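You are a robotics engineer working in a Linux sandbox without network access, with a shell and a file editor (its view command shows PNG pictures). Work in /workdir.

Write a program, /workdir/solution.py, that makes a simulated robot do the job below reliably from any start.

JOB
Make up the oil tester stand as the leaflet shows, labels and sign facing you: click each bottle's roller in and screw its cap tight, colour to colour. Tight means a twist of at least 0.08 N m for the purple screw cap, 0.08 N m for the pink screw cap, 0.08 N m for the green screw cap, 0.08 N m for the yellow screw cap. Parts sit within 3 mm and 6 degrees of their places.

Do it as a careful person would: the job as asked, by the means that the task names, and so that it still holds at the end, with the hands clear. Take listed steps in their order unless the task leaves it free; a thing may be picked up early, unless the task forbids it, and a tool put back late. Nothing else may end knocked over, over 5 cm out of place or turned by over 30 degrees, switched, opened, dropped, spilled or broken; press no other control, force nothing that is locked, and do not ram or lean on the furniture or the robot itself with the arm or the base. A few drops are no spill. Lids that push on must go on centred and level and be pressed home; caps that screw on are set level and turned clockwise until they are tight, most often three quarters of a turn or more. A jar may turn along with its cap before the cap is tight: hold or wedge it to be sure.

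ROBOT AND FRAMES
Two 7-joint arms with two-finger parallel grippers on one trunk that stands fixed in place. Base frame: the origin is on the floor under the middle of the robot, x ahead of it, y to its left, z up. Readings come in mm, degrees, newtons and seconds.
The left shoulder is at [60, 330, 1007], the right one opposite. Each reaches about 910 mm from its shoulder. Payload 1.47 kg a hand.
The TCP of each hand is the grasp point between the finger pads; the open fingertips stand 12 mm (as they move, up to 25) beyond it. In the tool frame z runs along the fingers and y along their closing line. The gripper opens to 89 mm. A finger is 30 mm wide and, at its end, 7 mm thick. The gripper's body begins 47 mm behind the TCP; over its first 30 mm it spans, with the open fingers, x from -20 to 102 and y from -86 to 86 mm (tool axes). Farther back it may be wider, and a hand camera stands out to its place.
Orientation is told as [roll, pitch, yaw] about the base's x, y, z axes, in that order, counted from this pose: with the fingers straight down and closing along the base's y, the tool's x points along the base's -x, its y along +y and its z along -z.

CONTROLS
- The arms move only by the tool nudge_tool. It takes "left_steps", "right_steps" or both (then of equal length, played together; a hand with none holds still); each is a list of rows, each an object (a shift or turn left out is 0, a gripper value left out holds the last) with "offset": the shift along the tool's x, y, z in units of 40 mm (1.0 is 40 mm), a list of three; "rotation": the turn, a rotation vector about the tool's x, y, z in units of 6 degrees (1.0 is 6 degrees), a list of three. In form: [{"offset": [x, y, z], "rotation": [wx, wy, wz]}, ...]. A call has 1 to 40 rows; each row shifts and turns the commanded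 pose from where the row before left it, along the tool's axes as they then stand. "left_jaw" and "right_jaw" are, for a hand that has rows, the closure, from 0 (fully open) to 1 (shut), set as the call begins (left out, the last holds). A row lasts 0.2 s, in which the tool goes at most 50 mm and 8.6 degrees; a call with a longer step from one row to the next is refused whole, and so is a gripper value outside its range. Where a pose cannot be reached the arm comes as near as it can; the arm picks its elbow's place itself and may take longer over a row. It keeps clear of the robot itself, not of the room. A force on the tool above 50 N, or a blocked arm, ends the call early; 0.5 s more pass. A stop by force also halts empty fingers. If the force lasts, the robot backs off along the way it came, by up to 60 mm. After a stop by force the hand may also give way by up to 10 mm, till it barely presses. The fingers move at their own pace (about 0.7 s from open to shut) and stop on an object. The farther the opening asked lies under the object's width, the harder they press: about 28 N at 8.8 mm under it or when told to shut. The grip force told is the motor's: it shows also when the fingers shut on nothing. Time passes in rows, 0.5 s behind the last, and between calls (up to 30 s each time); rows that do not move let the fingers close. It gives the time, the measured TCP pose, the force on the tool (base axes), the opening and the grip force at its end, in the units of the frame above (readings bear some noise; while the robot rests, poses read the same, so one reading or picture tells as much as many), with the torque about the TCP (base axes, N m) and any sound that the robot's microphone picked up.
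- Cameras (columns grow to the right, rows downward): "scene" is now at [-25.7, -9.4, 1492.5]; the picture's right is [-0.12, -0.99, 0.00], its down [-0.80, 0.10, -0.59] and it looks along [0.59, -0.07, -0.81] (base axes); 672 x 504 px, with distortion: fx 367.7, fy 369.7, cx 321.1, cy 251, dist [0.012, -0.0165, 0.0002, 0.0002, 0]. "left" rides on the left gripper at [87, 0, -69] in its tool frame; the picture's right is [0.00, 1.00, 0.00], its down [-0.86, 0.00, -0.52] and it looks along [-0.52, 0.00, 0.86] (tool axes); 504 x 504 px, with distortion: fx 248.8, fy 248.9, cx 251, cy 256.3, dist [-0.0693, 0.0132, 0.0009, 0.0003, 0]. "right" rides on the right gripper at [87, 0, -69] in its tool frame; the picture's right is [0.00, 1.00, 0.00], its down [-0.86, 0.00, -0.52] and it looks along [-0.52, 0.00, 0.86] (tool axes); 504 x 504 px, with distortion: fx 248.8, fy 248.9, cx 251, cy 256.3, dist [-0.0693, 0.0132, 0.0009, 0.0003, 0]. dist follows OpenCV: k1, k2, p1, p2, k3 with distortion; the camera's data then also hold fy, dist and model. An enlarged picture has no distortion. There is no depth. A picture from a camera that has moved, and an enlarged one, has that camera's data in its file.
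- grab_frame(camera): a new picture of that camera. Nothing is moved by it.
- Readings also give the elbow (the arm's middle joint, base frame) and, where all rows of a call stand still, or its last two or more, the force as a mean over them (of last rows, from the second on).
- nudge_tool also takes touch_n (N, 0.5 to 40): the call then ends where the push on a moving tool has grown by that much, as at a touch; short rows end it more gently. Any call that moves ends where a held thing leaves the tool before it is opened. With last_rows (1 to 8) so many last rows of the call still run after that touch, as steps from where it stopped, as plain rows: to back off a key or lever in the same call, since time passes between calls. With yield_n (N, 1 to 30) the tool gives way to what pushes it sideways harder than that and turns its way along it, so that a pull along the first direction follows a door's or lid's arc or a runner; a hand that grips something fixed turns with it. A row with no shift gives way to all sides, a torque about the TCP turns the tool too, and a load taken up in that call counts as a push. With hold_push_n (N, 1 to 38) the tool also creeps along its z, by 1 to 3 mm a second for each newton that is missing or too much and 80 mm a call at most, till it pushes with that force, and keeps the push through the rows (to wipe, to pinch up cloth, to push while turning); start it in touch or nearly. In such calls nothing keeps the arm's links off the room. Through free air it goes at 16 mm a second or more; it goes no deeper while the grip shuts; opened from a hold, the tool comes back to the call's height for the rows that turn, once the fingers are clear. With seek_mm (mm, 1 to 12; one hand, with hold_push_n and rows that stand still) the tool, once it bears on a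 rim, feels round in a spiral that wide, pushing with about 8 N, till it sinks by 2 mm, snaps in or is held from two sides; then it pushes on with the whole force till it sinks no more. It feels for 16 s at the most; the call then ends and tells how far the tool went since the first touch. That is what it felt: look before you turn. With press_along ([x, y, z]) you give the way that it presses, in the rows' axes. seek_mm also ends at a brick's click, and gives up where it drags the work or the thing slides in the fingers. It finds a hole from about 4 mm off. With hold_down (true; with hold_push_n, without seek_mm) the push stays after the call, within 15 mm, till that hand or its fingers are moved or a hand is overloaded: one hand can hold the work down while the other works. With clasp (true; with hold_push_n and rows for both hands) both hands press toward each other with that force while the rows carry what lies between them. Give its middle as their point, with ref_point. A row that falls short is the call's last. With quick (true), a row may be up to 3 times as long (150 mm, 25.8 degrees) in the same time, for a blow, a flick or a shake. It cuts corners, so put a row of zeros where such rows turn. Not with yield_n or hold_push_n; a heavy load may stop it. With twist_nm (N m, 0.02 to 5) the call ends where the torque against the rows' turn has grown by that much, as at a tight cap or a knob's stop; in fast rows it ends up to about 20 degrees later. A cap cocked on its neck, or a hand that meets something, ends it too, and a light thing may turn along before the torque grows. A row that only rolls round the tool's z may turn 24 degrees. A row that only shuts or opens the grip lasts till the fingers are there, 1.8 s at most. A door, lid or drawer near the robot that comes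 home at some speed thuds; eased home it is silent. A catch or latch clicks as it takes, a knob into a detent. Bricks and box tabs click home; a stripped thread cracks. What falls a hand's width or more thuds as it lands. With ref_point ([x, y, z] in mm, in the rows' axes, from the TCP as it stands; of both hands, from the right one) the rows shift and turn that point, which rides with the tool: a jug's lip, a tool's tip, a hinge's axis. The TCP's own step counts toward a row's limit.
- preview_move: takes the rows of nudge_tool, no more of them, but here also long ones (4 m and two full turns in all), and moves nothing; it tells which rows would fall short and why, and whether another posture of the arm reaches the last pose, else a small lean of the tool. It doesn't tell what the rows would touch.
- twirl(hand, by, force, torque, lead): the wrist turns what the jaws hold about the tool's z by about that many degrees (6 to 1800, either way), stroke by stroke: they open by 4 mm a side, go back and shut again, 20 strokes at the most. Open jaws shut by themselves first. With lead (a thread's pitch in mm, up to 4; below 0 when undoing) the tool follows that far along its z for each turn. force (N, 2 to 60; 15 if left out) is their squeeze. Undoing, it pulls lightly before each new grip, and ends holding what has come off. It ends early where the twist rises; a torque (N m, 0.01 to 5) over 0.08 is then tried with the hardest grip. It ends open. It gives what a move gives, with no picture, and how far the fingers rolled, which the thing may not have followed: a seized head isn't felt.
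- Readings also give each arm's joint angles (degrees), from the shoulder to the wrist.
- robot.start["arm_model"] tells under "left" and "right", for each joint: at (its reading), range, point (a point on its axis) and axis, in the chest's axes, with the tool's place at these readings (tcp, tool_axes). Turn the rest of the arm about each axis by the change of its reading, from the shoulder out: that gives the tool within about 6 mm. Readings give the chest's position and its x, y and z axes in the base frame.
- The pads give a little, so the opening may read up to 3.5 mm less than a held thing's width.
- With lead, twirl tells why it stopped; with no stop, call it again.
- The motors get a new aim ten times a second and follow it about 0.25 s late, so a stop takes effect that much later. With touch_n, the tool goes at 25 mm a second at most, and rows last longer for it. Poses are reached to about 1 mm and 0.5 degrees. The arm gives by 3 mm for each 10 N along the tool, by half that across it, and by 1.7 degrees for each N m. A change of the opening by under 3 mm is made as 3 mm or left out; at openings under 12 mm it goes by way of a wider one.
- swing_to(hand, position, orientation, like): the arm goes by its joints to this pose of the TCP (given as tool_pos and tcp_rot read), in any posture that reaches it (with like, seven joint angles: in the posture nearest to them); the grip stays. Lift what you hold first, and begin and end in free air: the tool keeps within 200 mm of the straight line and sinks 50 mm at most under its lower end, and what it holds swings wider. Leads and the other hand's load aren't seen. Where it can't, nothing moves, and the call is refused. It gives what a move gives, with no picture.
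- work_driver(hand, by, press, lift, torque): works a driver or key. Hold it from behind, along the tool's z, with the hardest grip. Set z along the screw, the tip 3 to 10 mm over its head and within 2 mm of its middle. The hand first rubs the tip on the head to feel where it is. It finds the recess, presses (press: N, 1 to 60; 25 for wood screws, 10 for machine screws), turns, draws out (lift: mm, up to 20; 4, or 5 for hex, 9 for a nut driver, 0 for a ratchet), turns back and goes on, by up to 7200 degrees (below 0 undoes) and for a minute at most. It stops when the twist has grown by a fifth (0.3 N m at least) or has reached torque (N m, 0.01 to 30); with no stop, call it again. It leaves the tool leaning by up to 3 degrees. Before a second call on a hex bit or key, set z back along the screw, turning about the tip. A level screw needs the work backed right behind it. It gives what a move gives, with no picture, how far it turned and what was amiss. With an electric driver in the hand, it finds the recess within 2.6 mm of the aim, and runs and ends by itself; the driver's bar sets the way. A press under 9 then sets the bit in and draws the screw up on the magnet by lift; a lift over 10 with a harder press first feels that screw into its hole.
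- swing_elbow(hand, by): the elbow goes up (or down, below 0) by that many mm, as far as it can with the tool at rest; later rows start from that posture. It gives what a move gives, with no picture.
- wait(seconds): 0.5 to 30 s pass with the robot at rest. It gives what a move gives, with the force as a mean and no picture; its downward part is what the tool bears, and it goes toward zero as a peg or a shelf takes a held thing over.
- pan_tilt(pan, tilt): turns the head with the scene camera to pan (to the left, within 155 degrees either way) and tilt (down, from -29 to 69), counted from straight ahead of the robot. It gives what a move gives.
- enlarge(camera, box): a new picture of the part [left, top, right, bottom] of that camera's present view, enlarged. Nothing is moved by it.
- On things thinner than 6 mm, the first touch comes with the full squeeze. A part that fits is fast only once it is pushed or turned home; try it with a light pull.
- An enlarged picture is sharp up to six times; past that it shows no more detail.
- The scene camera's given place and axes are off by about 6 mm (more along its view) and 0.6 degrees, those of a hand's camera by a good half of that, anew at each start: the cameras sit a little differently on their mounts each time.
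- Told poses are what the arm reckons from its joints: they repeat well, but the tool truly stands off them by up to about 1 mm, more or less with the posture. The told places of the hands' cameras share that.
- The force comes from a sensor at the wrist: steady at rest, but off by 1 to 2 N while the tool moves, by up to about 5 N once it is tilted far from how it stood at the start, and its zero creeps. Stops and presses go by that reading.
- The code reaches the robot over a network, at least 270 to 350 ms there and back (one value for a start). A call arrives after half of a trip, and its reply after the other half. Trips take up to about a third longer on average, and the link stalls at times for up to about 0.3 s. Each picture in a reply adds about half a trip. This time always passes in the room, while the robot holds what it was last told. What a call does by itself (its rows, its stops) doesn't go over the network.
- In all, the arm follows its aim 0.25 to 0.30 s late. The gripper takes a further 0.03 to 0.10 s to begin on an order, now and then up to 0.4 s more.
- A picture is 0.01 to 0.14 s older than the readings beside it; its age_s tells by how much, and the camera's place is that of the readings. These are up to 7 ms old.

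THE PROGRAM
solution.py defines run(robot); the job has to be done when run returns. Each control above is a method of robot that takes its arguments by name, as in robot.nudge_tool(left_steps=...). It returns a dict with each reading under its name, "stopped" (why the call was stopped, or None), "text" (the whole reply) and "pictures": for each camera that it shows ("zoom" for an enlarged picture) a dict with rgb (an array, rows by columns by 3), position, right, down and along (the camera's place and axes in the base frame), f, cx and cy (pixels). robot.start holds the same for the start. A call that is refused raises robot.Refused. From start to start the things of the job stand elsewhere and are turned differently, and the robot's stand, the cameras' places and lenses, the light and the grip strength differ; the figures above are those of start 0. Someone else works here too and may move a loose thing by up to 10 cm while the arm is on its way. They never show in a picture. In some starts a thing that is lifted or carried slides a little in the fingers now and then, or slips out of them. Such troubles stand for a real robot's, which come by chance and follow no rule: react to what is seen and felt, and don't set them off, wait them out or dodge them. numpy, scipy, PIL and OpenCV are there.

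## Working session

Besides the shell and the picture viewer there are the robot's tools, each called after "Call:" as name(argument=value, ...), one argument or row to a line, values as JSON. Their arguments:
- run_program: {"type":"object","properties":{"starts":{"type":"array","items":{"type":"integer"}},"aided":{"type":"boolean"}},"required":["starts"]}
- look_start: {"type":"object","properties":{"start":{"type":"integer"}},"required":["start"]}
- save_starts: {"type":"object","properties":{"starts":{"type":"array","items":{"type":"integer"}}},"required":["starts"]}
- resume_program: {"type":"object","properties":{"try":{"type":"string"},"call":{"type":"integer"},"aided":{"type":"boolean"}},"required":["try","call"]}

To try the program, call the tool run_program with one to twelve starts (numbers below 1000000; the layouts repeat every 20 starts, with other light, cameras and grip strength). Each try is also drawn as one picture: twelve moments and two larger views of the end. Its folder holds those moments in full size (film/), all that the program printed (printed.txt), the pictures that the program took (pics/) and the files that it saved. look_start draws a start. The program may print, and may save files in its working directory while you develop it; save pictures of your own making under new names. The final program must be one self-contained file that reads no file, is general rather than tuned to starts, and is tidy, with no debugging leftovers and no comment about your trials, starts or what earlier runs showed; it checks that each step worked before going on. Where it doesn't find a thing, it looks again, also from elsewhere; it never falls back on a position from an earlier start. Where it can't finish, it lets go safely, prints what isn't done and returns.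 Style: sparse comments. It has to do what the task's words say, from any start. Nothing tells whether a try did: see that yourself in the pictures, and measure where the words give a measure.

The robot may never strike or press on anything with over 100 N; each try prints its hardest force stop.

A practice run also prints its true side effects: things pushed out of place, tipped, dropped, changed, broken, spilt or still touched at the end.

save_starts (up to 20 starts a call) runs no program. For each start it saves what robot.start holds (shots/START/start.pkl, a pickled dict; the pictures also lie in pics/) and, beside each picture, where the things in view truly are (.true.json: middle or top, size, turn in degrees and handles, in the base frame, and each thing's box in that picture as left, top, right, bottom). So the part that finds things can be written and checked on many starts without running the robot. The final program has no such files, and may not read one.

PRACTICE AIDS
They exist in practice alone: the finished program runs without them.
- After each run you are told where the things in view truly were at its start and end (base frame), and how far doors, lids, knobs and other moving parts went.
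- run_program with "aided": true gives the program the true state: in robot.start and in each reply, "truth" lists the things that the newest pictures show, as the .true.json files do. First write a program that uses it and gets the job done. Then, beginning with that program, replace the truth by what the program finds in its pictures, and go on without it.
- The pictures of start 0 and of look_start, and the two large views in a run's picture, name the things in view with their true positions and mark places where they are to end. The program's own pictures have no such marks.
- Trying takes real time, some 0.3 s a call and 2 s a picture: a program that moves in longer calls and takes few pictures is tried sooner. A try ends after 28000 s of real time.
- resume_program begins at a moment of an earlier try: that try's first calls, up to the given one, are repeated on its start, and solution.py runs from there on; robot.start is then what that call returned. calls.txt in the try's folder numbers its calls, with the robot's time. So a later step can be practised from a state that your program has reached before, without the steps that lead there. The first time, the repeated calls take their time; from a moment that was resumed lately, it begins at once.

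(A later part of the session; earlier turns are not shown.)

Call:
run_program(
  starts=[120,121,122,123,124,125,126,127,128,129,130,131],
)

```text
start 120: the program ran to its end; ended at 1502 s after 696 calls; force stops 0; side effects: none; picture: runs/056_start120/film.png
truly, at the start (base frame, mm): calm blend bottle middle [732.0, -200.0, 787.0], turned -76.0 degrees; love blend bottle middle [735.0, -275.0, 787.0], turned -112.0 degrees; luck blend bottle middle [732.0, 220.0, 787.0], turned -99.0 degrees; joy blend bottle middle [735.0, 295.0, 787.0], turned -63.0 degrees; oil sign middle [809.0, 255.0, 813.0], turned -90.0 degrees; scent strip holder middle [802.0, -235.0, 788.0], turned 0.0 degrees; purple roller middle [602.0, 225.0, 764.0], turned 0.0 degrees; purple screw cap middle [665.0, -270.0, 766.0], turned 0.0 degrees; pink roller middle [602.0, -260.0, 764.0], turned 0.0 degrees; pink screw cap middle [665.0, 220.0, 766.0], turned 0.0 degrees; green roller middle [602.0, -205.0, 764.0], turned 0.0 degrees; green screw cap middle [665.0, 290.0, 766.0], turned 0.0 degrees; yellow roller middle [602.0, 280.0, 764.0], turned 0.0 degrees; yellow screw cap middle [665.0, -200.0, 766.0], turned 0.0 degrees; oil work board middle [702.0, 10.0, 753.0], turned -90.0 degrees; tester stand middle [737.0, 10.0, 764.0], turned -90.0 degrees
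truly, at the end (base frame, mm): calm blend bottle middle [717.0, 125.0, 797.0], turned -92.0 degrees; love blend bottle middle [717.0, 67.0, 797.0], turned -92.0 degrees; luck blend bottle middle [717.0, 9.0, 797.0], turned -92.0 degrees; joy blend bottle middle [718.0, -49.0, 797.0], turned -92.0 degrees; oil sign middle [774.0, 39.0, 825.0], turned -90.0 degrees; scent strip holder middle [730.0, -109.0, 804.0], turned 75.0 degrees; purple roller middle [717.0, 125.0, 839.0], turned -19.0 degrees; purple screw cap middle [717.0, 125.0, 839.0], turned 70.0 degrees; pink screw cap middle [717.0, 67.0, 839.0], turned 35.0 degrees; green screw cap middle [717.0, 9.0, 839.0], turned 32.0 degrees; yellow roller middle [718.0, -49.0, 839.0], turned -32.0 degrees; yellow screw cap middle [718.0, -49.0, 839.0], turned 81.0 degrees; moon t-shirt middle [785.0, 531.0, 775.0], its own corners (two of the hem, then the upper outer ends) [[810.0, 471.0, 741.0], [763.0, 522.0, 741.0], [797.0, 635.0, 742.0], [825.0, 555.0, 741.0]], the middle of its top edge [806.0, 547.0, 817.0], 17% lying open; oil work board middle [701.0, 10.0, 753.0], turned -90.0 degrees; tester stand middle [735.0, 10.0, 764.0], turned -90.0 degrees
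[purple-cap p74: the grip missed]  end t1502 calls 696 pics 111 real 845

start 121: the program ran to its end; ended at 1659 s after 814 calls; force stops 0; side effects: none; picture: runs/056_start121/film.png
truly, at the start (base frame, mm): calm blend bottle middle [732.0, -200.0, 787.0], turned -76.0 degrees; love blend bottle middle [735.0, -275.0, 787.0], turned -112.0 degrees; luck blend bottle middle [732.0, 220.0, 787.0], turned -99.0 degrees; joy blend bottle middle [735.0, 295.0, 787.0], turned -63.0 degrees; oil sign middle [809.0, 255.0, 813.0], turned -90.0 degrees; scent strip holder middle [802.0, -235.0, 788.0], turned 0.0 degrees; purple roller middle [602.0, 225.0, 764.0], turned 0.0 degrees; purple screw cap middle [665.0, -270.0, 766.0], turned 0.0 degrees; pink roller middle [602.0, -260.0, 764.0], turned 0.0 degrees; pink screw cap middle [665.0, 220.0, 766.0], turned 0.0 degrees; green roller middle [602.0, -205.0, 764.0], turned 0.0 degrees; green screw cap middle [665.0, 290.0, 766.0], turned 0.0 degrees; yellow roller middle [602.0, 280.0, 764.0], turned 0.0 degrees; yellow screw cap middle [665.0, -200.0, 766.0], turned 0.0 degrees
truly, at the end (base frame, mm): calm blend bottle middle [718.0, 126.0, 797.0], turned -92.0 degrees; love blend bottle middle [718.0, 68.0, 797.0], turned -92.0 degrees; luck blend bottle middle [718.0, 10.0, 797.0], turned -92.0 degrees; joy blend bottle middle [718.0, -48.0, 797.0], turned -92.0 degrees; oil sign middle [774.0, 39.0, 825.0], turned -90.0 degrees; scent strip holder middle [733.0, -107.0, 804.0], turned 75.0 degrees; purple roller middle [718.0, 126.0, 839.0], turned -20.0 degrees; purple screw cap middle [718.0, 126.0, 839.0], turned 77.0 degrees; pink roller middle [718.0, 68.0, 839.0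], turned 30.0 degrees; pink screw cap middle [718.0, 68.0, 839.0], turned 36.0 degrees; green roller middle [718.0, 10.0, 839.0], turned 25.0 degrees; green screw cap middle [718.0, 10.0, 839.0], turned 32.0 degrees; yellow roller middle [718.0, -48.0, 839.0], turned -32.0 degrees; yellow screw cap middle [718.0, -48.0, 839.0], turned -36.0 degrees; moon t-shirt middle [785.0, 531.0, 775.0], its own corners (two of the hem, then the upper outer ends) [[810.0, 471.0, 741.0], [763.0, 522.0, 741.0], [797.0, 635.0, 742.0], [825.0, 555.0, 741.0]], the middle of its top edge [806.0, 547.0, 817.0], 17% lying open; oil work board middle [701.0, 11.0, 753.0], turned -90.0 degrees
[yellow-cap p93: the grip missed] [yellow-cap p98: it won't go in]  end t1659 calls 814 pics 112 real 980

start 122: the program ran to its end; ended at 1490 s after 685 calls; force stops 0; side effects: none; picture: runs/056_start122/film.png
truly, at the start (base frame, mm): calm blend bottle middle [732.0, -200.0, 787.0], turned -76.0 degrees; love blend bottle middle [735.0, -275.0, 787.0], turned -112.0 degrees; luck blend bottle middle [732.0, 220.0, 787.0], turned -99.0 degrees; joy blend bottle middle [735.0, 295.0, 787.0], turned -63.0 degrees; oil sign middle [809.0, 255.0, 813.0], turned -90.0 degrees; scent strip holder middle [802.0, -235.0, 788.0], turned 0.0 degrees; purple roller middle [602.0, 225.0, 764.0], turned 0.0 degrees; purple screw cap middle [665.0, -270.0, 766.0], turned 0.0 degrees; pink roller middle [602.0, -260.0, 764.0], turned 0.0 degrees; pink screw cap middle [665.0, 220.0, 766.0], turned 0.0 degrees; green roller middle [602.0, -205.0, 764.0], turned 0.0 degrees; green screw cap middle [665.0, 290.0, 766.0], turned 0.0 degrees; yellow roller middle [602.0,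 280.0, 764.0], turned 0.0 degrees; yellow screw cap middle [665.0, -200.0, 766.0], turned 0.0 degrees; door middle [0.0, -672.0, 999.0], turned to 0.0 degrees (shut 0.0, open 100.0)
truly, at the end (base frame, mm): calm blend bottle middle [717.0, 126.0, 797.0], turned -92.0 degrees; love blend bottle middle [718.0, 68.0, 797.0], turned -92.0 degrees; luck blend bottle middle [718.0, 10.0, 797.0], turned -92.0 degrees; joy blend bottle middle [718.0, -48.0, 797.0], turned -92.0 degrees; oil sign middle [774.0, 40.0, 825.0], turned -90.0 degrees; scent strip holder middle [731.0, -105.0, 804.0], turned 76.0 degrees; purple roller middle [717.0, 126.0, 839.0], turned 6.0 degrees; purple screw cap middle [717.0, 126.0, 839.0], turned 77.0 degrees; pink roller middle [718.0, 68.0, 839.0], turned 28.0 degrees; pink screw cap middle [718.0, 68.0, 839.0], turned 36.0 degrees; green roller middle [718.0, 10.0, 839.0], turned 25.0 degrees; green screw cap middle [718.0, 10.0, 839.0], turned 32.0 degrees; yellow roller middle [718.0, -48.0, 839.0], turned -32.0 degrees; yellow screw cap middle [718.0, -48.0, 839.0], turned 81.0 degrees; moon t-shirt middle [785.0, 531.0, 775.0], its own corners (two of the hem, then the upper outer ends) [[810.0, 471.0, 741.0], [763.0, 522.0, 741.0], [797.0, 635.0, 742.0], [825.0, 555.0, 741.0]], the middle of its top edge [806.0, 547.0, 817.0], 17% lying open; oil work board middle [701.0, 11.0, 753.0], turned -90.0 degrees
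truly, parts that move: door turns from 0 (shut) to 100 (open) degrees: 0 at the start, 0 to 0 on the way, 0 at the end
 end t1490 calls 685 pics 109 real 836

start 123: the program ran to its end; ended at 1460 s after 677 calls; force stops 0; side effects: none; picture: runs/056_start123/film.png
truly, at the start (base frame, mm): calm blend bottle middle [732.0, -200.0, 787.0], turned -76.0 degrees; love blend bottle middle [735.0, -275.0, 787.0], turned -112.0 degrees; luck blend bottle middle [732.0, 220.0, 787.0], turned -99.0 degrees; joy blend bottle middle [735.0, 295.0, 787.0], turned -63.0 degrees; oil sign middle [809.0, 255.0, 813.0], turned -90.0 degrees; scent strip holder middle [802.0, -235.0, 788.0], turned 0.0 degrees; purple roller middle [602.0, 225.0, 764.0], turned 0.0 degrees; purple screw cap middle [665.0, -270.0, 766.0], turned 0.0 degrees; pink roller middle [602.0, -260.0, 764.0], turned 0.0 degrees; pink screw cap middle [665.0, 220.0, 766.0], turned 0.0 degrees; green roller middle [602.0, -205.0, 764.0], turned 0.0 degrees; green screw cap middle [665.0, 290.0, 766.0], turned 0.0 degrees; yellow roller middle [602.0, 280.0, 764.0], turned 0.0 degrees; yellow screw cap middle [665.0, -200.0, 766.0], turned 0.0 degrees
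truly, at the end (base frame, mm): calm blend bottle middle [716.0, 125.0, 797.0], turned -92.0 degrees; love blend bottle middle [716.0, 67.0, 797.0], turned -92.0 degrees; luck blend bottle middle [717.0, 9.0, 797.0], turned -92.0 degrees; joy blend bottle middle [717.0, -49.0, 797.0], turned -92.0 degrees; oil sign middle [773.0, 39.0, 825.0], turned -90.0 degrees; scent strip holder middle [729.0, -107.0, 804.0], turned 74.0 degrees; purple roller middle [716.0, 125.0, 839.0], turned -19.0 degrees; purple screw cap middle [716.0, 125.0, 839.0], turned 78.0 degrees; pink roller middle [716.0, 67.0, 839.0], turned 52.0 degrees; pink screw cap middle [716.0, 67.0, 839.0], turned 36.0 degrees; green roller middle [717.0, 9.0, 839.0], turned 25.0 degrees; green screw cap middle [717.0, 9.0, 839.0], turned 32.0 degrees; yellow roller middle [717.0, -49.0, 839.0], turned -32.0 degrees; yellow screw cap middle [717.0, -49.0, 839.0], turned 81.0 degrees; moon t-shirt middle [785.0, 531.0, 775.0], its own corners (two of the hem, then the upper outer ends) [[810.0, 471.0, 741.0], [763.0, 522.0, 741.0], [797.0, 635.0, 742.0], [825.0, 555.0, 741.0]], the middle of its top edge [806.0, 547.0, 817.0], 17% lying open; oil work board middle [700.0, 10.0, 753.0], turned -90.0 degrees
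 end t1460 calls 677 pics 109 real 853

start 124: the program ran to its end; ended at 1764 s after 814 calls; force stops 0; side effects: none; picture: runs/056_start124/film.png
truly, at the start (base frame, mm): calm blend bottle middle [732.0, -200.0, 787.0], turned -76.0 degrees; love blend bottle middle [735.0, -275.0, 787.0], turned -112.0 degrees; luck blend bottle middle [732.0, 220.0, 787.0], turned -99.0 degrees; joy blend bottle middle [735.0, 295.0, 787.0], turned -63.0 degrees; oil sign middle [809.0, 255.0, 813.0], turned -90.0 degrees; scent strip holder middle [802.0, -235.0, 788.0], turned 0.0 degrees; purple roller middle [602.0, 225.0, 764.0], turned 0.0 degrees; purple screw cap middle [665.0, -270.0, 766.0], turned 0.0 degrees; pink roller middle [602.0, -260.0, 764.0], turned 0.0 degrees; pink screw cap middle [665.0, 220.0, 766.0], turned 0.0 degrees; green roller middle [602.0, -205.0, 764.0], turned 0.0 degrees; green screw cap middle [665.0, 290.0, 766.0], turned 0.0 degrees; yellow roller middle [602.0, 280.0, 764.0], turned 0.0 degrees; yellow screw cap middle [665.0, -200.0, 766.0], turned 0.0 degrees
truly, at the end (base frame, mm): calm blend bottle middle [717.0, 125.0, 797.0], turned -92.0 degrees; love blend bottle middle [717.0, 67.0, 797.0], turned -92.0 degrees; luck blend bottle middle [718.0, 9.0, 797.0], turned -92.0 degrees; joy blend bottle middle [718.0, -49.0, 797.0], turned -92.0 degrees; oil sign middle [774.0, 38.0, 825.0], turned -90.0 degrees; scent strip holder middle [732.0, -110.0, 804.0], turned 75.0 degrees; purple roller middle [717.0, 125.0, 839.0], turned -20.0 degrees; purple screw cap middle [717.0, 125.0, 839.0], turned 78.0 degrees; pink roller middle [717.0, 67.0, 839.0], turned 29.0 degrees; pink screw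 cap middle [717.0, 67.0, 839.0], turned 36.0 degrees; green roller middle [718.0, 9.0, 839.0], turned 25.0 degrees; green screw cap middle [718.0, 9.0, 839.0], turned 32.0 degrees; yellow roller middle [718.0, -49.0, 839.0], turned -32.0 degrees; yellow screw cap middle [718.0, -49.0, 839.0], turned 81.0 degrees; moon t-shirt middle [785.0, 531.0, 775.0], its own corners (two of the hem, then the upper outer ends) [[810.0, 471.0, 741.0], [763.0, 522.0, 741.0], [797.0, 635.0, 742.0], [825.0, 555.0, 741.0]], the middle of its top edge [806.0, 547.0, 817.0], 17% lying open; oil work board middle [700.0, 10.0, 753.0], turned -90.0 degrees
Not done: the sign; it has moved.
[sign p108: it isn't in its slot] [sign p113: it has moved] [sign p116: it has moved] [sign p119: it has moved] [sign p122: it has moved] [sign p125: it has moved] [sign p128: it has moved] ...16 end t1764 calls 814 pics 155 real 972

start 125: the program ran to its end; ended at 1463 s after 688 calls; force stops 0; side effects: none; picture: runs/056_start125/film.png
truly, at the start (base frame, mm): calm blend bottle middle [732.0, -200.0, 787.0], turned -76.0 degrees; love blend bottle middle [735.0, -275.0, 787.0], turned -112.0 degrees; luck blend bottle middle [732.0, 220.0, 787.0], turned -99.0 degrees; joy blend bottle middle [735.0, 295.0, 787.0], turned -63.0 degrees; oil sign middle [809.0, 255.0, 813.0], turned -90.0 degrees; scent strip holder middle [802.0, -235.0, 788.0], turned 0.0 degrees; purple roller middle [602.0, 225.0, 764.0], turned 0.0 degrees; purple screw cap middle [665.0, -270.0, 766.0], turned 0.0 degrees; pink roller middle [602.0, -260.0, 764.0], turned 0.0 degrees; pink screw cap middle [665.0, 220.0, 766.0], turned 0.0 degrees; green roller middle [602.0, -205.0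, 764.0], turned 0.0 degrees; green screw cap middle [665.0, 290.0, 766.0], turned 0.0 degrees; yellow roller middle [602.0, 280.0, 764.0], turned 0.0 degrees; yellow screw cap middle [665.0, -200.0, 766.0], turned 0.0 degrees; oil work board middle [702.0, 10.0, 753.0], turned -90.0 degrees; tester stand middle [737.0, 10.0, 764.0], turned -90.0 degrees
truly, at the end (base frame, mm): calm blend bottle middle [717.0, 125.0, 797.0], turned -92.0 degrees; love blend bottle middle [717.0, 67.0, 797.0], turned -93.0 degrees; luck blend bottle middle [717.0, 9.0, 797.0], turned -92.0 degrees; joy blend bottle middle [717.0, -49.0, 797.0], turned -92.0 degrees; oil sign middle [774.0, 38.0, 825.0], turned -90.0 degrees; scent strip holder middle [730.0, -107.0, 804.0], turned 75.0 degrees; purple roller middle [717.0, 125.0, 839.0], turned -20.0 degrees; purple screw cap middle [717.0, 125.0, 839.0], turned 77.0 degrees; pink roller middle [717.0, 67.0, 839.0], turned 29.0 degrees; pink screw cap middle [717.0, 67.0, 839.0], turned 35.0 degrees; green roller middle [717.0, 9.0, 839.0], turned 25.0 degrees; green screw cap middle [717.0, 9.0, 839.0], turned 32.0 degrees; yellow roller middle [717.0, -49.0, 839.0], turned -16.0 degrees; yellow screw cap middle [717.0, -49.0, 839.0], turned 81.0 degrees; moon t-shirt middle [785.0, 531.0, 775.0], its own corners (two of the hem, then the upper outer ends) [[810.0, 471.0, 741.0], [763.0, 522.0, 741.0], [797.0, 635.0, 742.0], [825.0, 555.0, 741.0]], the middle of its top edge [806.0, 547.0, 817.0], 17% lying open; oil work board middle [701.0, 10.0, 753.0], turned -90.0 degrees
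 end t1463 calls 688 pics 111 real 876

start 126: the program ran to its end; ended at 1531 s after 697 calls; force stops 0; side effects: none; picture: runs/056_start126/film.png
truly, at the start (base frame, mm): calm blend bottle middle [732.0, -200.0, 787.0], turned -76.0 degrees; love blend bottle middle [735.0, -275.0, 787.0], turned -112.0 degrees; luck blend bottle middle [732.0, 220.0, 787.0], turned -99.0 degrees; joy blend bottle middle [735.0, 295.0, 787.0], turned -63.0 degrees; oil sign middle [809.0, 255.0, 813.0], turned -90.0 degrees; scent strip holder middle [802.0, -235.0, 788.0], turned 0.0 degrees; purple roller middle [602.0, 225.0, 764.0], turned 0.0 degrees; purple screw cap middle [665.0, -270.0, 766.0], turned 0.0 degrees; pink roller middle [602.0, -260.0, 764.0], turned 0.0 degrees; pink screw cap middle [665.0, 220.0, 766.0], turned 0.0 degrees; green roller middle [602.0, -205.0, 764.0], turned 0.0 degrees; green screw cap middle [665.0, 290.0, 766.0], turned 0.0 degrees; yellow roller middle [602.0, 280.0, 764.0], turned 0.0 degrees; yellow screw cap middle [665.0, -200.0, 766.0], turned 0.0 degrees; oil work board middle [702.0, 10.0, 753.0], turned -90.0 degrees; tester stand middle [737.0, 10.0, 764.0], turned -90.0 degrees
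truly, at the end (base frame, mm): calm blend bottle middle [719.0, 124.0, 797.0], turned -92.0 degrees; love blend bottle middle [719.0, 66.0, 797.0], turned -92.0 degrees; luck blend bottle middle [719.0, 8.0, 797.0], turned -92.0 degrees; joy blend bottle middle [719.0, -50.0, 797.0], turned -92.0 degrees; oil sign middle [775.0, 37.0, 825.0], turned -90.0 degrees; scent strip holder middle [731.0, -110.0, 804.0], turned 75.0 degrees; purple roller middle [719.0, 124.0, 839.0], turned -4.0 degrees; purple screw cap middle [719.0, 124.0, 839.0], turned 78.0 degrees; pink screw cap middle [719.0, 66.0, 839.0], turned 36.0 degrees; green screw cap middle [719.0, 8.0, 839.0], turned 32.0 degrees; yellow roller middle [719.0, -50.0, 839.0], turned -32.0 degrees; yellow screw cap middle [719.0, -50.0, 839.0], turned 79.0 degrees; moon t-shirt middle [785.0, 531.0, 775.0], its own corners (two of the hem, then the upper outer ends) [[810.0, 471.0, 741.0], [763.0, 522.0, 741.0], [797.0, 635.0, 742.0], [825.0, 555.0, 741.0]], the middle of its top edge [806.0, 547.0, 817.0], 17% lying open; oil work board middle [702.0, 10.0, 753.0], turned -90.0 degrees; tester stand middle [737.0, 9.0, 764.0], turned -90.0 degrees
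[yellow-cap p93: the grip missed]  end t1531 calls 697 pics 112 real 886

start 127: the program ran to its end; ended at 1762 s after 847 calls; force stops 0; side effects: none; picture: runs/056_start127/film.png
truly, at the start (base frame, mm): calm blend bottle middle [732.0, -200.0, 787.0], turned -76.0 degrees; love blend bottle middle [735.0, -275.0, 787.0], turned -112.0 degrees; luck blend bottle middle [732.0, 220.0, 787.0], turned -99.0 degrees; joy blend bottle middle [735.0, 295.0, 787.0], turned -63.0 degrees; oil sign middle [809.0, 255.0, 813.0], turned -90.0 degrees; scent strip holder middle [802.0, -235.0, 788.0], turned 0.0 degrees; purple roller middle [602.0, 225.0, 764.0], turned 0.0 degrees; purple screw cap middle [665.0, -270.0, 766.0], turned 0.0 degrees; pink roller middle [602.0, -260.0, 764.0], turned 0.0 degrees; pink screw cap middle [665.0, 220.0, 766.0], turned 0.0 degrees; green roller middle [602.0, -205.0, 764.0], turned 0.0 degrees; green screw cap middle [665.0, 290.0, 766.0], turned 0.0 degrees; yellow roller middle [602.0, 280.0, 764.0], turned 0.0 degrees; yellow screw cap middle [665.0, -200.0, 766.0], turned 0.0 degrees; door middle [0.0, -672.0, 999.0], turned to 0.0 degrees (shut 0.0, open 100.0)
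truly, at the end (base frame, mm): calm blend bottle middle [718.0, 125.0, 797.0], turned -92.0 degrees; love blend bottle middle [718.0, 67.0, 797.0], turned -92.0 degrees; luck blend bottle middle [719.0, 9.0, 797.0], turned -92.0 degrees; joy blend bottle middle [719.0, -49.0, 797.0], turned -92.0 degrees; oil sign middle [775.0, 38.0, 825.0], turned -90.0 degrees; scent strip holder middle [733.0, -107.0, 804.0], turned 75.0 degrees; purple roller middle [718.0, 125.0, 839.0], turned -19.0 degrees; purple screw cap middle [718.0, 125.0, 839.0], turned 78.0 degrees; pink screw cap middle [718.0, 67.0, 839.0], turned 36.0 degrees; green screw cap middle [719.0, 9.0, 839.0], turned 32.0 degrees; yellow roller middle [719.0, -49.0, 839.0], turned -32.0 degrees; yellow screw cap middle [719.0, -49.0, 839.0], turned 88.0 degrees; moon t-shirt middle [785.0, 531.0, 775.0], its own corners (two of the hem, then the upper outer ends) [[810.0, 471.0, 741.0], [763.0, 522.0, 741.0], [797.0, 635.0, 742.0], [825.0, 555.0, 741.0]], the middle of its top edge [806.0, 547.0, 817.0], 17% lying open; oil work board middle [701.0, 10.0, 753.0], turned -90.0 degrees; tester stand middle [737.0, 10.0, 764.0], turned -90.0 degrees
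truly, parts that move: door turns from 0 (shut) to 100 (open) degrees: 0 at the start, 0 to 0 on the way, 0 at the end
[yellow-bottle p46: the left arm can't rea] [yellow-cap p97: the grip missed]  end t1762 calls 847 pics 121 real 1048

start 128: the program ran to its end; ended at 1639 s after 785 calls; force stops 0; side effects: none; picture: runs/056_start128/film.png
truly, at the start (base frame, mm): calm blend bottle middle [732.0, -200.0, 787.0], turned -76.0 degrees; love blend bottle middle [735.0, -275.0, 787.0], turned -112.0 degrees; luck blend bottle middle [732.0, 220.0, 787.0], turned -99.0 degrees; joy blend bottle middle [735.0, 295.0, 787.0], turned -63.0 degrees; oil sign middle [809.0, 255.0, 813.0], turned -90.0 degrees; scent strip holder middle [802.0, -235.0, 788.0], turned 0.0 degrees; purple roller middle [602.0, 225.0, 764.0], turned 0.0 degrees; purple screw cap middle [665.0, -270.0, 766.0], turned 0.0 degrees; pink roller middle [602.0, -260.0, 764.0], turned 0.0 degrees; pink screw cap middle [665.0, 220.0, 766.0], turned 0.0 degrees; green roller middle [602.0, -205.0, 764.0], turned 0.0 degrees; green screw cap middle [665.0, 290.0, 766.0], turned 0.0 degrees; yellow roller middle [602.0, 280.0, 764.0], turned 0.0 degrees; yellow screw cap middle [665.0, -200.0, 766.0], turned 0.0 degrees; oil work board middle [702.0, 10.0, 753.0], turned -90.0 degrees; tester stand middle [737.0, 10.0, 764.0], turned -90.0 degrees
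truly, at the end (base frame, mm): calm blend bottle middle [719.0, 125.0, 797.0], turned -92.0 degrees; love blend bottle middle [719.0, 67.0, 797.0], turned -92.0 degrees; luck blend bottle middle [720.0, 9.0, 797.0], turned -92.0 degrees; joy blend bottle middle [720.0, -49.0, 797.0], turned -92.0 degrees; oil sign middle [776.0, 37.0, 825.0], turned -90.0 degrees; scent strip holder middle [734.0, -109.0, 804.0], turned 75.0 degrees; purple roller middle [719.0, 125.0, 839.0], turned -4.0 degrees; purple screw cap middle [719.0, 125.0, 839.0], turned 78.0 degrees; pink screw cap middle [719.0, 67.0, 839.0], turned 36.0 degrees; green screw cap middle [720.0, 9.0, 839.0], turned 32.0 degrees; yellow roller middle [720.0, -49.0, 839.0], turned -32.0 degrees; yellow screw cap middle [720.0, -49.0, 839.0], turned 81.0 degrees; moon t-shirt middle [785.0, 531.0, 775.0], its own corners (two of the hem, then the upper outer ends) [[810.0, 471.0, 741.0], [763.0, 522.0, 741.0], [797.0, 635.0, 742.0], [825.0, 555.0, 741.0]], the middle of its top edge [806.0, 547.0, 817.0], 17% lying open; oil work board middle [701.0, 10.0, 753.0], turned -90.0 degrees; tester stand middle [738.0, 10.0, 764.0], turned -90.0 degrees
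 end t1638 calls 785 pics 123 real 971

start 129: the program ran to its end; ended at 1470 s after 689 calls; force stops 0; side effects: none; picture: runs/056_start129/film.png
truly, at the start (base frame, mm): calm blend bottle middle [732.0, -200.0, 787.0], turned -76.0 degrees; love blend bottle middle [735.0, -275.0, 787.0], turned -112.0 degrees; luck blend bottle middle [732.0, 220.0, 787.0], turned -99.0 degrees; joy blend bottle middle [735.0, 295.0, 787.0], turned -63.0 degrees; oil sign middle [809.0, 255.0, 813.0], turned -90.0 degrees; scent strip holder middle [802.0, -235.0, 788.0], turned 0.0 degrees; purple roller middle [602.0, 225.0, 764.0], turned 0.0 degrees; purple screw cap middle [665.0, -270.0, 766.0], turned 0.0 degrees; pink roller middle [602.0, -260.0, 764.0], turned 0.0 degrees; pink screw cap middle [665.0, 220.0, 766.0], turned 0.0 degrees; green roller middle [602.0, -205.0, 764.0], turned 0.0 degrees; green screw cap middle [665.0, 290.0, 766.0], turned 0.0 degrees; yellow roller middle [602.0, 280.0, 764.0], turned 0.0 degrees; yellow screw cap middle [665.0, -200.0, 766.0], turned 0.0 degrees; moon t-shirt middle [785.0, 531.0, 775.0], its own corners (two of the hem, then the upper outer ends) [[810.0, 471.0, 741.0], [763.0, 522.0, 741.0], [797.0, 635.0, 742.0], [825.0, 555.0, 741.0]], the middle of its top edge [806.0, 547.0, 817.0], 17% lying open
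truly, at the end (base frame, mm): calm blend bottle middle [717.0, 126.0, 797.0], turned -92.0 degrees; love blend bottle middle [717.0, 68.0, 797.0], turned -92.0 degrees; luck blend bottle middle [717.0, 10.0, 797.0], turned -92.0 degrees; joy blend bottle middle [718.0, -48.0, 797.0], turned -92.0 degrees; oil sign middle [774.0, 37.0, 825.0], turned -90.0 degrees; scent strip holder middle [730.0, -106.0, 804.0], turned 75.0 degrees; purple roller middle [717.0, 126.0, 839.0], turned -19.0 degrees; purple screw cap middle [717.0, 126.0, 839.0], turned 78.0 degrees; pink screw cap middle [717.0, 68.0, 839.0], turned 36.0 degrees; green screw cap middle [717.0, 10.0, 839.0], turned 32.0 degrees; yellow roller middle [718.0, -48.0, 839.0], turned -32.0 degrees; yellow screw cap middle [718.0, -48.0, 839.0], turned 81.0 degrees; moon t-shirt middle [785.0, 531.0, 775.0], its own corners (two of the hem, then the upper outer ends) [[810.0, 471.0, 741.0], [763.0, 522.0, 741.0], [797.0, 635.0, 742.0], [825.0, 555.0, 741.0]], the middle of its top edge [806.0, 547.0, 817.0], 17% lying open; oil work board middle [701.0, 10.0, 753.0], turned -90.0 degrees; tester stand middle [735.0, 11.0, 764.0], turned -90.0 degrees
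 end t1470 calls 689 pics 110 real 836

start 130: the program ran to its end; ended at 1408 s after 673 calls; force stops 0; side effects: none; picture: runs/056_start130/film.png
truly, at the start (base frame, mm): calm blend bottle middle [732.0, -200.0, 787.0], turned -76.0 degrees; love blend bottle middle [735.0, -275.0, 787.0], turned -112.0 degrees; luck blend bottle middle [732.0, 220.0, 787.0], turned -99.0 degrees; joy blend bottle middle [735.0, 295.0, 787.0], turned -63.0 degrees; oil sign middle [809.0, 255.0, 813.0], turned -90.0 degrees; scent strip holder middle [802.0, -235.0, 788.0], turned 0.0 degrees; purple roller middle [602.0, 225.0, 764.0], turned 0.0 degrees; purple screw cap middle [665.0, -270.0, 766.0], turned 0.0 degrees; pink roller middle [602.0, -260.0, 764.0], turned 0.0 degrees; pink screw cap middle [665.0, 220.0, 766.0], turned 0.0 degrees; green roller middle [602.0, -205.0, 764.0], turned 0.0 degrees; green screw cap middle [665.0, 290.0, 766.0], turned 0.0 degrees; yellow roller middle [602.0, 280.0, 764.0], turned 0.0 degrees; yellow screw cap middle [665.0, -200.0, 766.0], turned 0.0 degrees; door middle [0.0, -672.0, 999.0], turned to 0.0 degrees (shut 0.0, open 100.0)
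truly, at the end (base frame, mm): calm blend bottle middle [719.0, 125.0, 797.0], turned -92.0 degrees; love blend bottle middle [719.0, 67.0, 797.0], turned -92.0 degrees; luck blend bottle middle [719.0, 9.0, 797.0], turned -92.0 degrees; joy blend bottle middle [719.0, -49.0, 797.0], turned -92.0 degrees; oil sign middle [779.0, 39.0, 825.0], turned -90.0 degrees; scent strip holder middle [733.0, -108.0, 804.0], turned 75.0 degrees; purple roller middle [719.0, 125.0, 839.0], turned -20.0 degrees; purple screw cap middle [719.0, 125.0, 839.0], turned 77.0 degrees; pink screw cap middle [719.0, 67.0, 839.0], turned 36.0 degrees; green screw cap middle [719.0, 9.0, 839.0], turned 32.0 degrees; yellow roller middle [719.0, -49.0, 839.0], turned -55.0 degrees; yellow screw cap middle [719.0, -49.0, 839.0], turned 80.0 degrees; moon t-shirt middle [785.0, 531.0, 775.0], its own corners (two of the hem, then the upper outer ends) [[810.0, 471.0, 741.0], [763.0, 522.0, 741.0], [797.0, 635.0, 742.0], [825.0, 555.0, 741.0]], the middle of its top edge [806.0, 547.0, 817.0], 17% lying open; oil work board middle [701.0, 10.0, 753.0], turned -90.0 degrees; tester stand middle [737.0, 10.0, 764.0], turned -90.0 degrees
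truly, parts that move: door turns from 0 (shut) to 100 (open) degrees: 0 at the start, 0 to 0 on the way, 0 at the end
 end t1408 calls 673 pics 108 real 803

start 131: the program ran to its end; ended at 1664 s after 818 calls; force stops 0; side effects: none; picture: runs/056_start131/film.png
truly, at the start (base frame, mm): calm blend bottle middle [732.0, -200.0, 787.0], turned -76.0 degrees; love blend bottle middle [735.0, -275.0, 787.0], turned -112.0 degrees; luck blend bottle middle [732.0, 220.0, 787.0], turned -99.0 degrees; joy blend bottle middle [735.0, 295.0, 787.0], turned -63.0 degrees; oil sign middle [809.0, 255.0, 813.0], turned -90.0 degrees; scent strip holder middle [802.0, -235.0, 788.0], turned 0.0 degrees; purple roller middle [602.0, 225.0, 764.0], turned 0.0 degrees; purple screw cap middle [665.0, -270.0, 766.0], turned 0.0 degrees; pink roller middle [602.0, -260.0, 764.0], turned 0.0 degrees; pink screw cap middle [665.0, 220.0, 766.0], turned 0.0 degrees; green roller middle [602.0, -205.0, 764.0], turned 0.0 degrees; green screw cap middle [665.0, 290.0, 766.0], turned 0.0 degrees; yellow roller middle [602.0, 280.0, 764.0], turned 0.0 degrees; yellow screw cap middle [665.0, -200.0, 766.0], turned 0.0 degrees
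truly, at the end (base frame, mm): calm blend bottle middle [717.0, 126.0, 797.0], turned -92.0 degrees; love blend bottle middle [717.0, 68.0, 797.0], turned -93.0 degrees; luck blend bottle middle [718.0, 10.0, 797.0], turned -92.0 degrees; joy blend bottle middle [718.0, -48.0, 797.0], turned -91.0 degrees; oil sign middle [774.0, 38.0, 825.0], turned -90.0 degrees; scent strip holder middle [731.0, -106.0, 804.0], turned 75.0 degrees; purple roller middle [717.0, 126.0, 839.0], turned 1.0 degrees; purple screw cap middle [717.0, 126.0, 839.0], turned 77.0 degrees; pink roller middle [717.0, 68.0, 839.0], turned 28.0 degrees; pink screw cap middle [717.0, 68.0, 839.0], turned 100.0 degrees; green roller middle [718.0, 10.0, 839.0], turned 25.0 degrees; green screw cap middle [718.0, 10.0, 839.0], turned 32.0 degrees; yellow roller middle [718.0, -48.0, 839.0], turned -31.0 degrees; yellow screw cap middle [718.0, -48.0, 839.0], turned 82.0 degrees; moon t-shirt middle [785.0, 531.0, 775.0], its own corners (two of the hem, then the upper outer ends) [[810.0, 471.0, 741.0], [763.0, 522.0, 741.0], [797.0, 635.0, 742.0], [825.0, 555.0, 741.0]], the middle of its top edge [806.0, 547.0, 817.0], 17% lying open; oil work board middle [700.0, 11.0, 753.0], turned -90.0 degrees
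[pink-cap p85: the grip missed]  end t1664 calls 818 pics 121 real 1006
```

```bash
cd /workdir; sed -n '/== sign/,$p' runs/056_start124/log.txt | cut -c1-200 | head -40; ls runs/056_start124/*sign*.pkl | head -20; cat src/4_parts.py
```

```text
== sign t 1381.2 stand P[737.    8.3 776.6] yaw-0.3 axis[ 0.   0.  57.3]
  survey c640 p104  {'siS': [809, 254, 749]}
  locate c640 p104 P[809.2 254.  748.6] yaw0.0 axis[ 0.   0.  57.3] 
  fit_sign c642 p105 P[807.4 252.2 748.5] yaw-0.1 axis[ 0.1  0.3 57.3] 
  fit_sign c652 p106 P[776.5  35.5 808.6] yaw-0.2 axis[-4.6  0.7 57.1] 
   c657 t1438 l [765.6, 35.2, 878.1] [-6.4, 34.7, 86.8] F [-1.7, -0.2, 0.5] w 2.0 stopped in row 13 (left hand): the force on the tool changed by as muc 
  seat c657 p106 None rest [-0.8 -0.3  0. ]
  fit_sign c661 p107 P[774.3  35.8 761.1] yaw0.2 axis[-4.9  0.4 57.1] 
   c666 t1463 l [773.3, 102.8, 894.9] [-1.5, 55.0, 89.0] F [-0.5, 0.0, 1.0] w 2.0 stopped in row 8 (left hand): the force on the tool changed by as much 
  fit_sign c670 p108 None 
  put_up_sign SETBACK it isn't in its slot
== sign t 1480.8 stand P[737.4   7.4 776.6] yaw0.1 axis[ 0.   0.  57.3]
  survey c677 p110  {}
  survey c683 p112  {'siS': [783, 31, 749]}
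  locate c683 p112 P[783.2  31.  748.6] yaw-6.0 axis[ 0.   0.  57.3] 
  fit_sign c685 p113 None 
  put_up_sign SETBACK it has moved
== sign t 1509.8 stand P[735.2   8.3 776.6] yaw0.4 axis[ 0.   0.  57.3]
  survey c692 p115  {'siS': [783, 31, 749]}
  locate c692 p115 P[783.2  31.  748.6] yaw-4.0 axis[ 0.   0.  57.3] 
  fit_sign c694 p116 None 
  put_up_sign SETBACK it has moved
== sign t 1527.9 stand P[735.3   8.1 776.6] yaw0.3 axis[ 0.   0.  57.3]
  survey c701 p118  {'siS': [783, 30, 749]}
  locate c701 p118 P[783.2  30.  748.6] yaw-6.0 axis[ 0.   0.  57.3] 
  fit_sign c703 p119 None 
  put_up_sign SETBACK it has moved
== sign t 1546.1 stand P[735.2   7.8 776.6] yaw0.5 axis[ 0.   0.  57.3]
  survey c710 p121  {'siS': [783, 31, 749]}
  locate c710 p121 P[783.2  31.  748.6] yaw-6.0 axis[ 0.   0.  57.3] 
  fit_sign c712 p122 None 
  put_up_sign SETBACK it has moved
== sign t 1564.4 stand P[735.3   8.1 776.6] yaw0.4 axis[ 0.   0.  57.3]
  survey c719 p124  {'siS': [783, 31, 749]}
  locate c719 p124 P[783.2  31.  748.6] yaw-4.0 axis[ 0.   0.  57.3] 
  fit_sign c721 p125 None 
  put_up_sign SETBACK it has moved
== sign t 1582.5 stand P[735.5   7.9 776.6] yaw0.3 axis[ 0.   0.  57.3]
  survey c728 p127  {'siS': [783, 31, 749]}
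  locate c728 p127 P[783.2  31.  748.6] yaw-4.0 axis[ 0.   0.  57.3] 
runs/056_start124/103_sign_survey.pkl
runs/056_start124/104_sign_survey.pkl
runs/056_start124/105_sign_face_sign.pkl
runs/056_start124/106_sign_check_sign_hold.pkl
runs/056_start124/107_sign_face_sign.pkl
runs/056_start124/108_sign_face_sign.pkl
runs/056_start124/109_sign_survey.pkl
runs/056_start124/110_sign_survey.pkl
runs/056_start124/111_sign_survey.pkl
runs/056_start124/112_sign_survey.pkl
runs/056_start124/113_sign_face_sign.pkl
runs/056_start124/114_sign_survey.pkl
runs/056_start124/115_sign_survey.pkl
runs/056_start124/116_sign_face_sign.pkl
runs/056_start124/117_sign_survey.pkl
runs/056_start124/118_sign_survey.pkl
runs/056_start124/119_sign_face_sign.pkl
runs/056_start124/120_sign_survey.pkl
runs/056_start124/121_sign_survey.pkl
runs/056_start124/122_sign_face_sign.pkl

# ---------------------------------------------------------------- the parts

# A part's frame lies in the middle of its foot, z along its axis; its print faces -x.

def tube(radius, low, high, spacing):
    """Points with their normals, six numbers each."""
    rows = [np.c_[ring(radius, z, 16), ring(1, 0, 16)] for z in np.arange(low + spacing / 2, high, spacing)]
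    return np.vstack(rows)


def disc(inner, outer, z, spacing):
    points = grid(steps(outer, spacing), steps(outer, spacing), [z])
    points = points[(norm(points[:, :2]) >= inner) & (norm(points[:, :2]) < outer - 0.5)]
    return np.c_[points, np.tile(UP, (len(points), 1))]


def bottle_faces(quarters, heights):
    face = grid([-13], (-8, 0, 8), heights, [-1], [0], [0]).reshape(-1, 2, 3)
    return np.vstack([(face @ turn("z", 90 * k).T).reshape(-1, 6) for k in quarters])


def card(ys, zs):
    return grid([-1], ys, zs, [-1], [0], [0])


def crescent():
    points = card(steps(14, 2), 50 + steps(14, 2))
    return points[(norm(points[:, 1:3] - (0, 50)) < 13.5) & (norm(points[:, 1:3] - (-6.5, 51.5)) > 13.7)]


def sign_print():
    """The sign's rim, both flanks of its border line and the back of its moon, as edges that rise toward the card."""
    frames = [rectangle(0, 0, 0, 60, 62.5, 4, 3), rectangle(0, 0, 0, 55.2, 57.7, 4, 4),
              rectangle(0, 0, 0, 56.8, 59.3, 4, 4)[:, ::-1]]
    moon = circle(14.5, 0, 40)[:, ::-1] - vec(0, 12.5, 0)
    flat = np.vstack(frames + [moon[moon[:, 0, 0] > -2]])
    edges = np.stack([np.full(flat.shape[:2], -1.0), flat[..., 0], flat[..., 1] + 62.5], -1)
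    return edges[edges[:, 0, 2] > 20]


@dataclass(frozen=True, eq=False)
class Kind:
    name: str
    width: float
    middle: float
    outline: np.ndarray     # corners of what the shades cover
    body: np.ndarray        # points that must not be hit
    skin: dict              # shade -> points with normals; "own" is the part's colour
    rims: np.ndarray        # edges that show from above
    sides: int = 1          # how many turns about its axis look different
    rest: float = 0         # height of its foot over the ground as it is laid out
    least_seen: float = 0.03
    tips: tuple = (90, 50)  # from upright, where the search for a fallen one begins

    def silhouette(self, view, pose):
        flat = view.project(pose(self.outline)) / view.scale(pose(self.middle * UP))
        hull = cv2.convexHull(np.float32(flat), returnPoints=False)[:, 0]
        ends = zip(self.outline[hull], self.outline[np.roll(hull, 1)], norm(flat[hull] - flat[np.roll(hull, 1)]))
        return np.vstack([line(a + (b - a) / 8, b - (b - a) / 8, 2 + int(length / 2)) for a, b, length in ends])

    def edges(self, view, pose):
        return np.vstack([self.silhouette(view, pose), self.rims])


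SHOULDER_EDGES = rectangle(0, 0, 59.5, 12.75, 12.75, 2, 3)
BOTTLE = Kind(
    "bottle", 26, 36, np.vstack([grid((-12.75, 12.75), (-12.75, 12.75), (1, 59.5)), ring(8, 76)]),
    np.vstack([block((-13, 13), (-13, 13), (0, 62), 9), ring(8.5, 76, 8)]),
    {"glass": np.vstack([bottle_faces([0], (3, 10, 17)), bottle_faces((1, 2, 3), range(3, 45, 7)),
                         disc(0, 15, 60, 6), tube(8.2, 60, 76, 16), disc(0, 8.5, 76, 5)]),
     "own": np.vstack([bottle_faces([0], (24, 29, 48, 55)), bottle_faces((1, 2, 3), (49, 55))])},
    np.vstack([SHOULDER_EDGES, circle(7.9, 76, 32), circle(6.3, 76, 24), line((13, -10, 45), (13, 10, 45), 10)]),
    sides=24)
ROLLER = Kind(
    "roller", 14.8, 13, np.vstack([ring(7.3, 8.5), ring(7.3, 18), ring(5.8, 20.8)]),
    np.vstack([ring(5.5, 0, 6), ring(7.4, 8, 8), ring(7.4, 17, 8), [(0, 0, 23)]]),
    {"own": np.vstack([tube(7.3, 8.5, 18, 3.2), disc(5.2, 7.4, 19, 1.8)])},
    np.vstack([circle(7.2, 18, 32), circle(5, 20, 32)]), rest=4, tips=())
CAP = Kind(
    "cap", 23, 17, np.vstack([ring(11.6, 0), ring(11.6, 32.3)]),
    np.vstack([ring(11.5, z, 10) for z in (0, 11, 22, 33.5)]),
    {"own": np.vstack([tube(11.3, 0, 33.5, 5.6), disc(0, 11.3, 33.5, 4.5)])}, circle(10.4, 34))
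HOLDER = Kind(
    "holder", 30, 25, np.vstack([ring(15.2, 0), ring(15.2, 50)]),
    np.vstack([ring(15, z, 10) for z in (0, 12, 25, 38, 50, 65, 79)]),
    {"own": np.vstack([tube(15, 0, 50, 7), disc(11, 15, 50, 3)]),
     "busy": np.vstack([tube(7, 56, 77, 7), disc(0, 8, 75, 4)])},
    circle(15.1, 50, 64))
SIGN = Kind(
    "sign", 2, 50, crescent()[:, :3], block((0, 0), (-60, 60), (0, 125), 10),
    {"own": crescent(), "busy": np.vstack([card((-56, 56), range(25, 120, 10)), card(steps(30, 12), (80, 97))]),
     "blank": card((-44, -26, 26, 44), (30, 48, 66))}, sign_print(), sides=36, rest=2, least_seen=0.3, tips=())


@dataclass(frozen=True)
class Part:
    kind: Kind
    colour: str

    def __str__(self):
        return self.kind.name if self.kind in (HOLDER, SIGN) else f"{self.colour} {self.kind.name}"


# ---------------------------------------------------------------- finding them

COMPASS = ring(1, 0, 12)[:, :2]


def likeness(views, part, spots, turns):
    """How well the part explains the pictures, for each pair of a foot position and an orientation."""
    keys = [part.colour if key == "own" else key for key in part.kind.skin]
    hits, weights = np.zeros((2, len(keys) + 1, len(spots)))
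    in_view = 0
    for view in views:
        def place(points):
            return spots[:, None] + points @ turns.transpose(0, 2, 1)

        def count(k, image, uv, weight):
            weight = weight * view.shows(uv)
            hits[k] += (sample(image, uv) * weight).sum(1)
            weights[k] += weight.sum(1)

        toward = np.einsum("ni,nij->nj", view.eye.p - spots - part.kind.middle * turns[:, :, 2], turns)
        toward /= norm(toward)[:, None]
        for k, (key, skin) in enumerate(zip(keys, part.kind.skin.values())):
            count(k, view.shades[key], view.project(place(skin[:, :3])), np.maximum(toward @ skin[:, 3:].T, 0))
        corners = view.project(place(part.kind.outline))
        in_view += view.shows(corners).mean(1)
        halo = np.take_along_axis(corners, np.argmax(corners @ COMPASS.T, 1)[..., None], 1)
        halo += COMPASS * (1 + 2 * view.scale(spots))[:, None, None]
        halo = np.hstack([halo, (halo + np.roll(halo, 1, 1)) / 2])
        count(-1, np.max([view.shades[key] for key in keys if key not in ("busy", "blank")], 0), halo, 1.0)
    shares = (hits[:-1] + 0.4) / (weights[:-1] + 0.5)
    facing = weights[:-1].sum(0) > part.kind.least_seen * sum(map(len, part.kind.skin.values()))
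    return facing * ramp(in_view, 0.5, 1) * shares.prod(0) ** (1 / len(keys)) - hits[-1] / (weights[-1] + 1)


def is_upright(pose):
    return pose.R[2, 2] > 0.99


def depths(kind, turns):
    """How far a part reaches below its middle, for each orientation."""
    return ((kind.middle * UP - kind.outline) @ turns[:, 2].T).max(0)


def polish(views, part, pose, strides=(4, 2, 1), leaning=False):
    """Slide and turn a pose on its ground, a leaning one about all axes, to where it explains the pictures best."""
    kind, either = part.kind, (0, -1, 1)
    moves = grid(either, either, either if kind.sides > 1 or not is_upright(pose) else [0],
                 either if leaning else [0], either if leaning and kind.sides > 1 else [0])
    for stride in strides:
        for _ in range(5):
            hinge = heading(bearing(pose.R[:, 2]) + 90)
            yaws, tips, rolls = (spin(2 * stride * np.outer(moves[:, 2 + k], axis))
                                 for k, axis in enumerate((UP, hinge, 2 * UP)))
            turns = yaws @ tips @ pose.R @ rolls
            lifts = depths(kind, turns)
            middles = pose(kind.middle * UP) + np.c_[stride * moves[:, :2], lifts - lifts[0]]
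            spots = middles - kind.middle * turns[:, :, 2]
            scores = likeness(views, part, spots, turns)
            best = np.argmax(scores)
            pose = Pose(spots[best], turns[best])
            if best == 0:
                break
    return pose, scores[best]


def postures(kind):
    """For standing, lying and leaning: the height of the middle over the ground, and the orientations."""
    yield kind.rest + kind.middle, np.array([turn("z", 360 * k / kind.sides) for k in range(kind.sides)])
    for tip in kind.tips:
        turns = turn("ZYZ", grid(range(0, 360, 20), [tip], (0, 90, 180, 270) if kind is BOTTLE else [0]))
        yield depths(kind, turns)[0], turns


def search(views, part, ground, last=None):
    """The likeliest pose of a part, near its last one or on the given ground points, and its likeness."""
    kind, found = part.kind, [last] if last and (part.kind.tips or last.R[2, 2] > 0.9999) else []
    coloured = vec(0, kind.skin["own"][:, 1].mean(), kind.middle)
    shades = [np.maximum(view.shades[part.colour], view.shades["glass"] * (kind is BOTTLE)) for view in views]
    shades = [cv2.GaussianBlur(shade, (0, 0), view.f / 80) for view, shade in zip(views, shades)]
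    for height, turns in postures(kind):
        middles = ground + height * UP
        seen, covered = np.zeros((2, len(middles)))
        for view, shade in zip(views, shades):
            uv = view.project(middles)
            seen += view.shows(uv)
            covered += view.shows(uv) * sample(shade, uv)
        cover = covered / np.maximum(seen, 1)
        order = np.argsort(-cover)[:max(150, 6000 // len(turns))]
        middles = middles[order[cover[order] > 0.15]]
        if len(middles):
            every = np.tile(turns, (len(middles), 1, 1))
            spots = np.repeat(middles, len(turns), 0) - every @ coloured
            scores = likeness(views, part, spots, every)
            found += [Pose(spots[k], every[k]) for k in np.argsort(-scores)[:3] if scores[k] > 0.3]

    def variants(pose):
        if is_upright(pose) or abs(pose.R[2, 2]) < 0.01:
            yield polish(views, part, pose)
        if not is_upright(pose):
            pose, score = polish(views, part, pose, leaning=True)
            # Leaning only a little, it would right itself.
            yield pose, (score - 0.05) * (pose.R[2, 2] < 0.9)

    pose, score = max((v for pose in found for v in variants(pose)), key=lambda v: v[1], default=(None, 0.0))
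    if pose and last and is_upright(pose) and is_upright(last) and norm(pose.p - last.p) < 8:
        return pose, score + 0.1
    if pose and not is_upright(pose):
        ray = pose(kind.middle * UP) - np.mean([view.eye.p for view in views], 0)
        beside_board, lower_score = max(variants(pose.shifted(-BOARD_HEIGHT * ray / ray[2])), key=lambda v: v[1])
        if lower_score > score + 0.03 and pose(kind.outline)[:, 2].min() > ground[:, 2].min() - 3:
            return beside_board, lower_score
    return pose, score


def fit_standing(view, kind, guess, reach):
    """A standing part's exact pose from the edges in a close picture, or None."""
    shots = [(view, view.tone, SHOULDER_EDGES if kind is BOTTLE else kind.edges)]
    if kind is CAP:
        shots.append((view, view.tint, kind.silhouette))
    pose = best_shift(shots, guess, grid(steps(reach, 0.5), steps(reach, 0.5), [0]))
    pose, share = fit_edges(shots, pose, vec(2, 2, 1, 0, 0, 6 * (kind is BOTTLE)), (2, 1.2, 0.7, 0.5))
    return Pose(np.r_[pose.p[:2], guess.p[2]], pose.R) if share > 0.45 else None


def pinpoint(view, part, guess):
    """A part's exact pose from a picture taken over it, or None if it isn't there."""
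    if not is_upright(guess):
        pose, score = polish([view], part, guess, (3, 1.5, 0.7))
        return pose if score > 0.5 else None
    pose = fit_standing(view, part.kind, guess, 9)
    if pose and (part.kind is HOLDER or likeness([view], part, pose.p[None], pose.R[None])[0] > 0.25):
        return pose
    return None


def label_mark(view, part, pose):
    """Near 1 if the face of a bottle that should bear the label does, near -1 if it is bare glass."""
    uv = view.project(pose(bottle_faces([0], (24, 26.5, 29))[:, :3]))
    return np.mean(sample(view.shades[part.colour], uv) - sample(view.shades["glass"], uv))


def follow_slide(view, part, held, grip, down):
    """A held part's pose, all in the tool's frame: as it was, slid and swung about the grip, or None."""
    kind, found = part.kind, []
    usual = len(kind.edges(view, held))
    back = kind.skin["own"][kind.skin["own"][:, 3] > 0.9, :3]
    slides = [drop * turn("y", slant) @ down for drop in range(0, kind.middle, 3)
              for slant in ((0, -7.5, 7.5) if drop > 6 else [0])]
    for slide, swing in product(slides, steps(24, 4 if kind is BOTTLE else 8)):
        guess = Pose(grip + slide, turn("y", swing)) @ Pose(-grip) @ held
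        pose, share = fit_edges([(view, view.tone, kind.edges)], guess, vec(2, 0.7, 2.5, 0, 3, 0), (1.2, 0.8, 0.5, 0.4))
        uv, normals = project_edges(view, pose(kind.edges(view, pose)))
        normals *= 0.3 * view.scale(pose(kind.middle * UP))
        contrast = np.tanh(norm(sample(view.tone, uv + normals) - sample(view.tone, uv - normals)) / 20)
        back_shown = ramp(pose.inverse()(view.eye.p)[0] - kind.width / 2, 0, 12)
        coloured = sample(view.shades[part.colour], view.project(pose(back))).mean()
        score = (contrast - 0.4).sum() / usual + 0.1 * back_shown * coloured
        shift = pose(kind.middle * UP) - held(kind.middle * UP)
        swung = norm(pose.R[:, 2] - held.R[:, 2])
        dropped = shift @ down > 2.5
        if swung * kind.middle > 1.3 or norm(shift) > 3:
            found.append((score - (1.5 + 3 * swung + 3 * (not dropped)) / kind.middle, share, pose))
        else:
            found.append((score, share, held.shifted(0.6 * (shift - down * (shift @ down)))))
    _, share, pose = max(found, key=lambda f: f[0])
    return pose if share > 0.5 else None


def fit_sign(view, guesses, spread):
    shots = [(view, view.tone[..., 2], SIGN.rims)]
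    pose, share = max((fit_edges(shots, g, spread, (2, 1.2, 0.7, 0.5)) for g in guesses), key=lambda f: f[1])
    return pose if share > 0.5 else None
```

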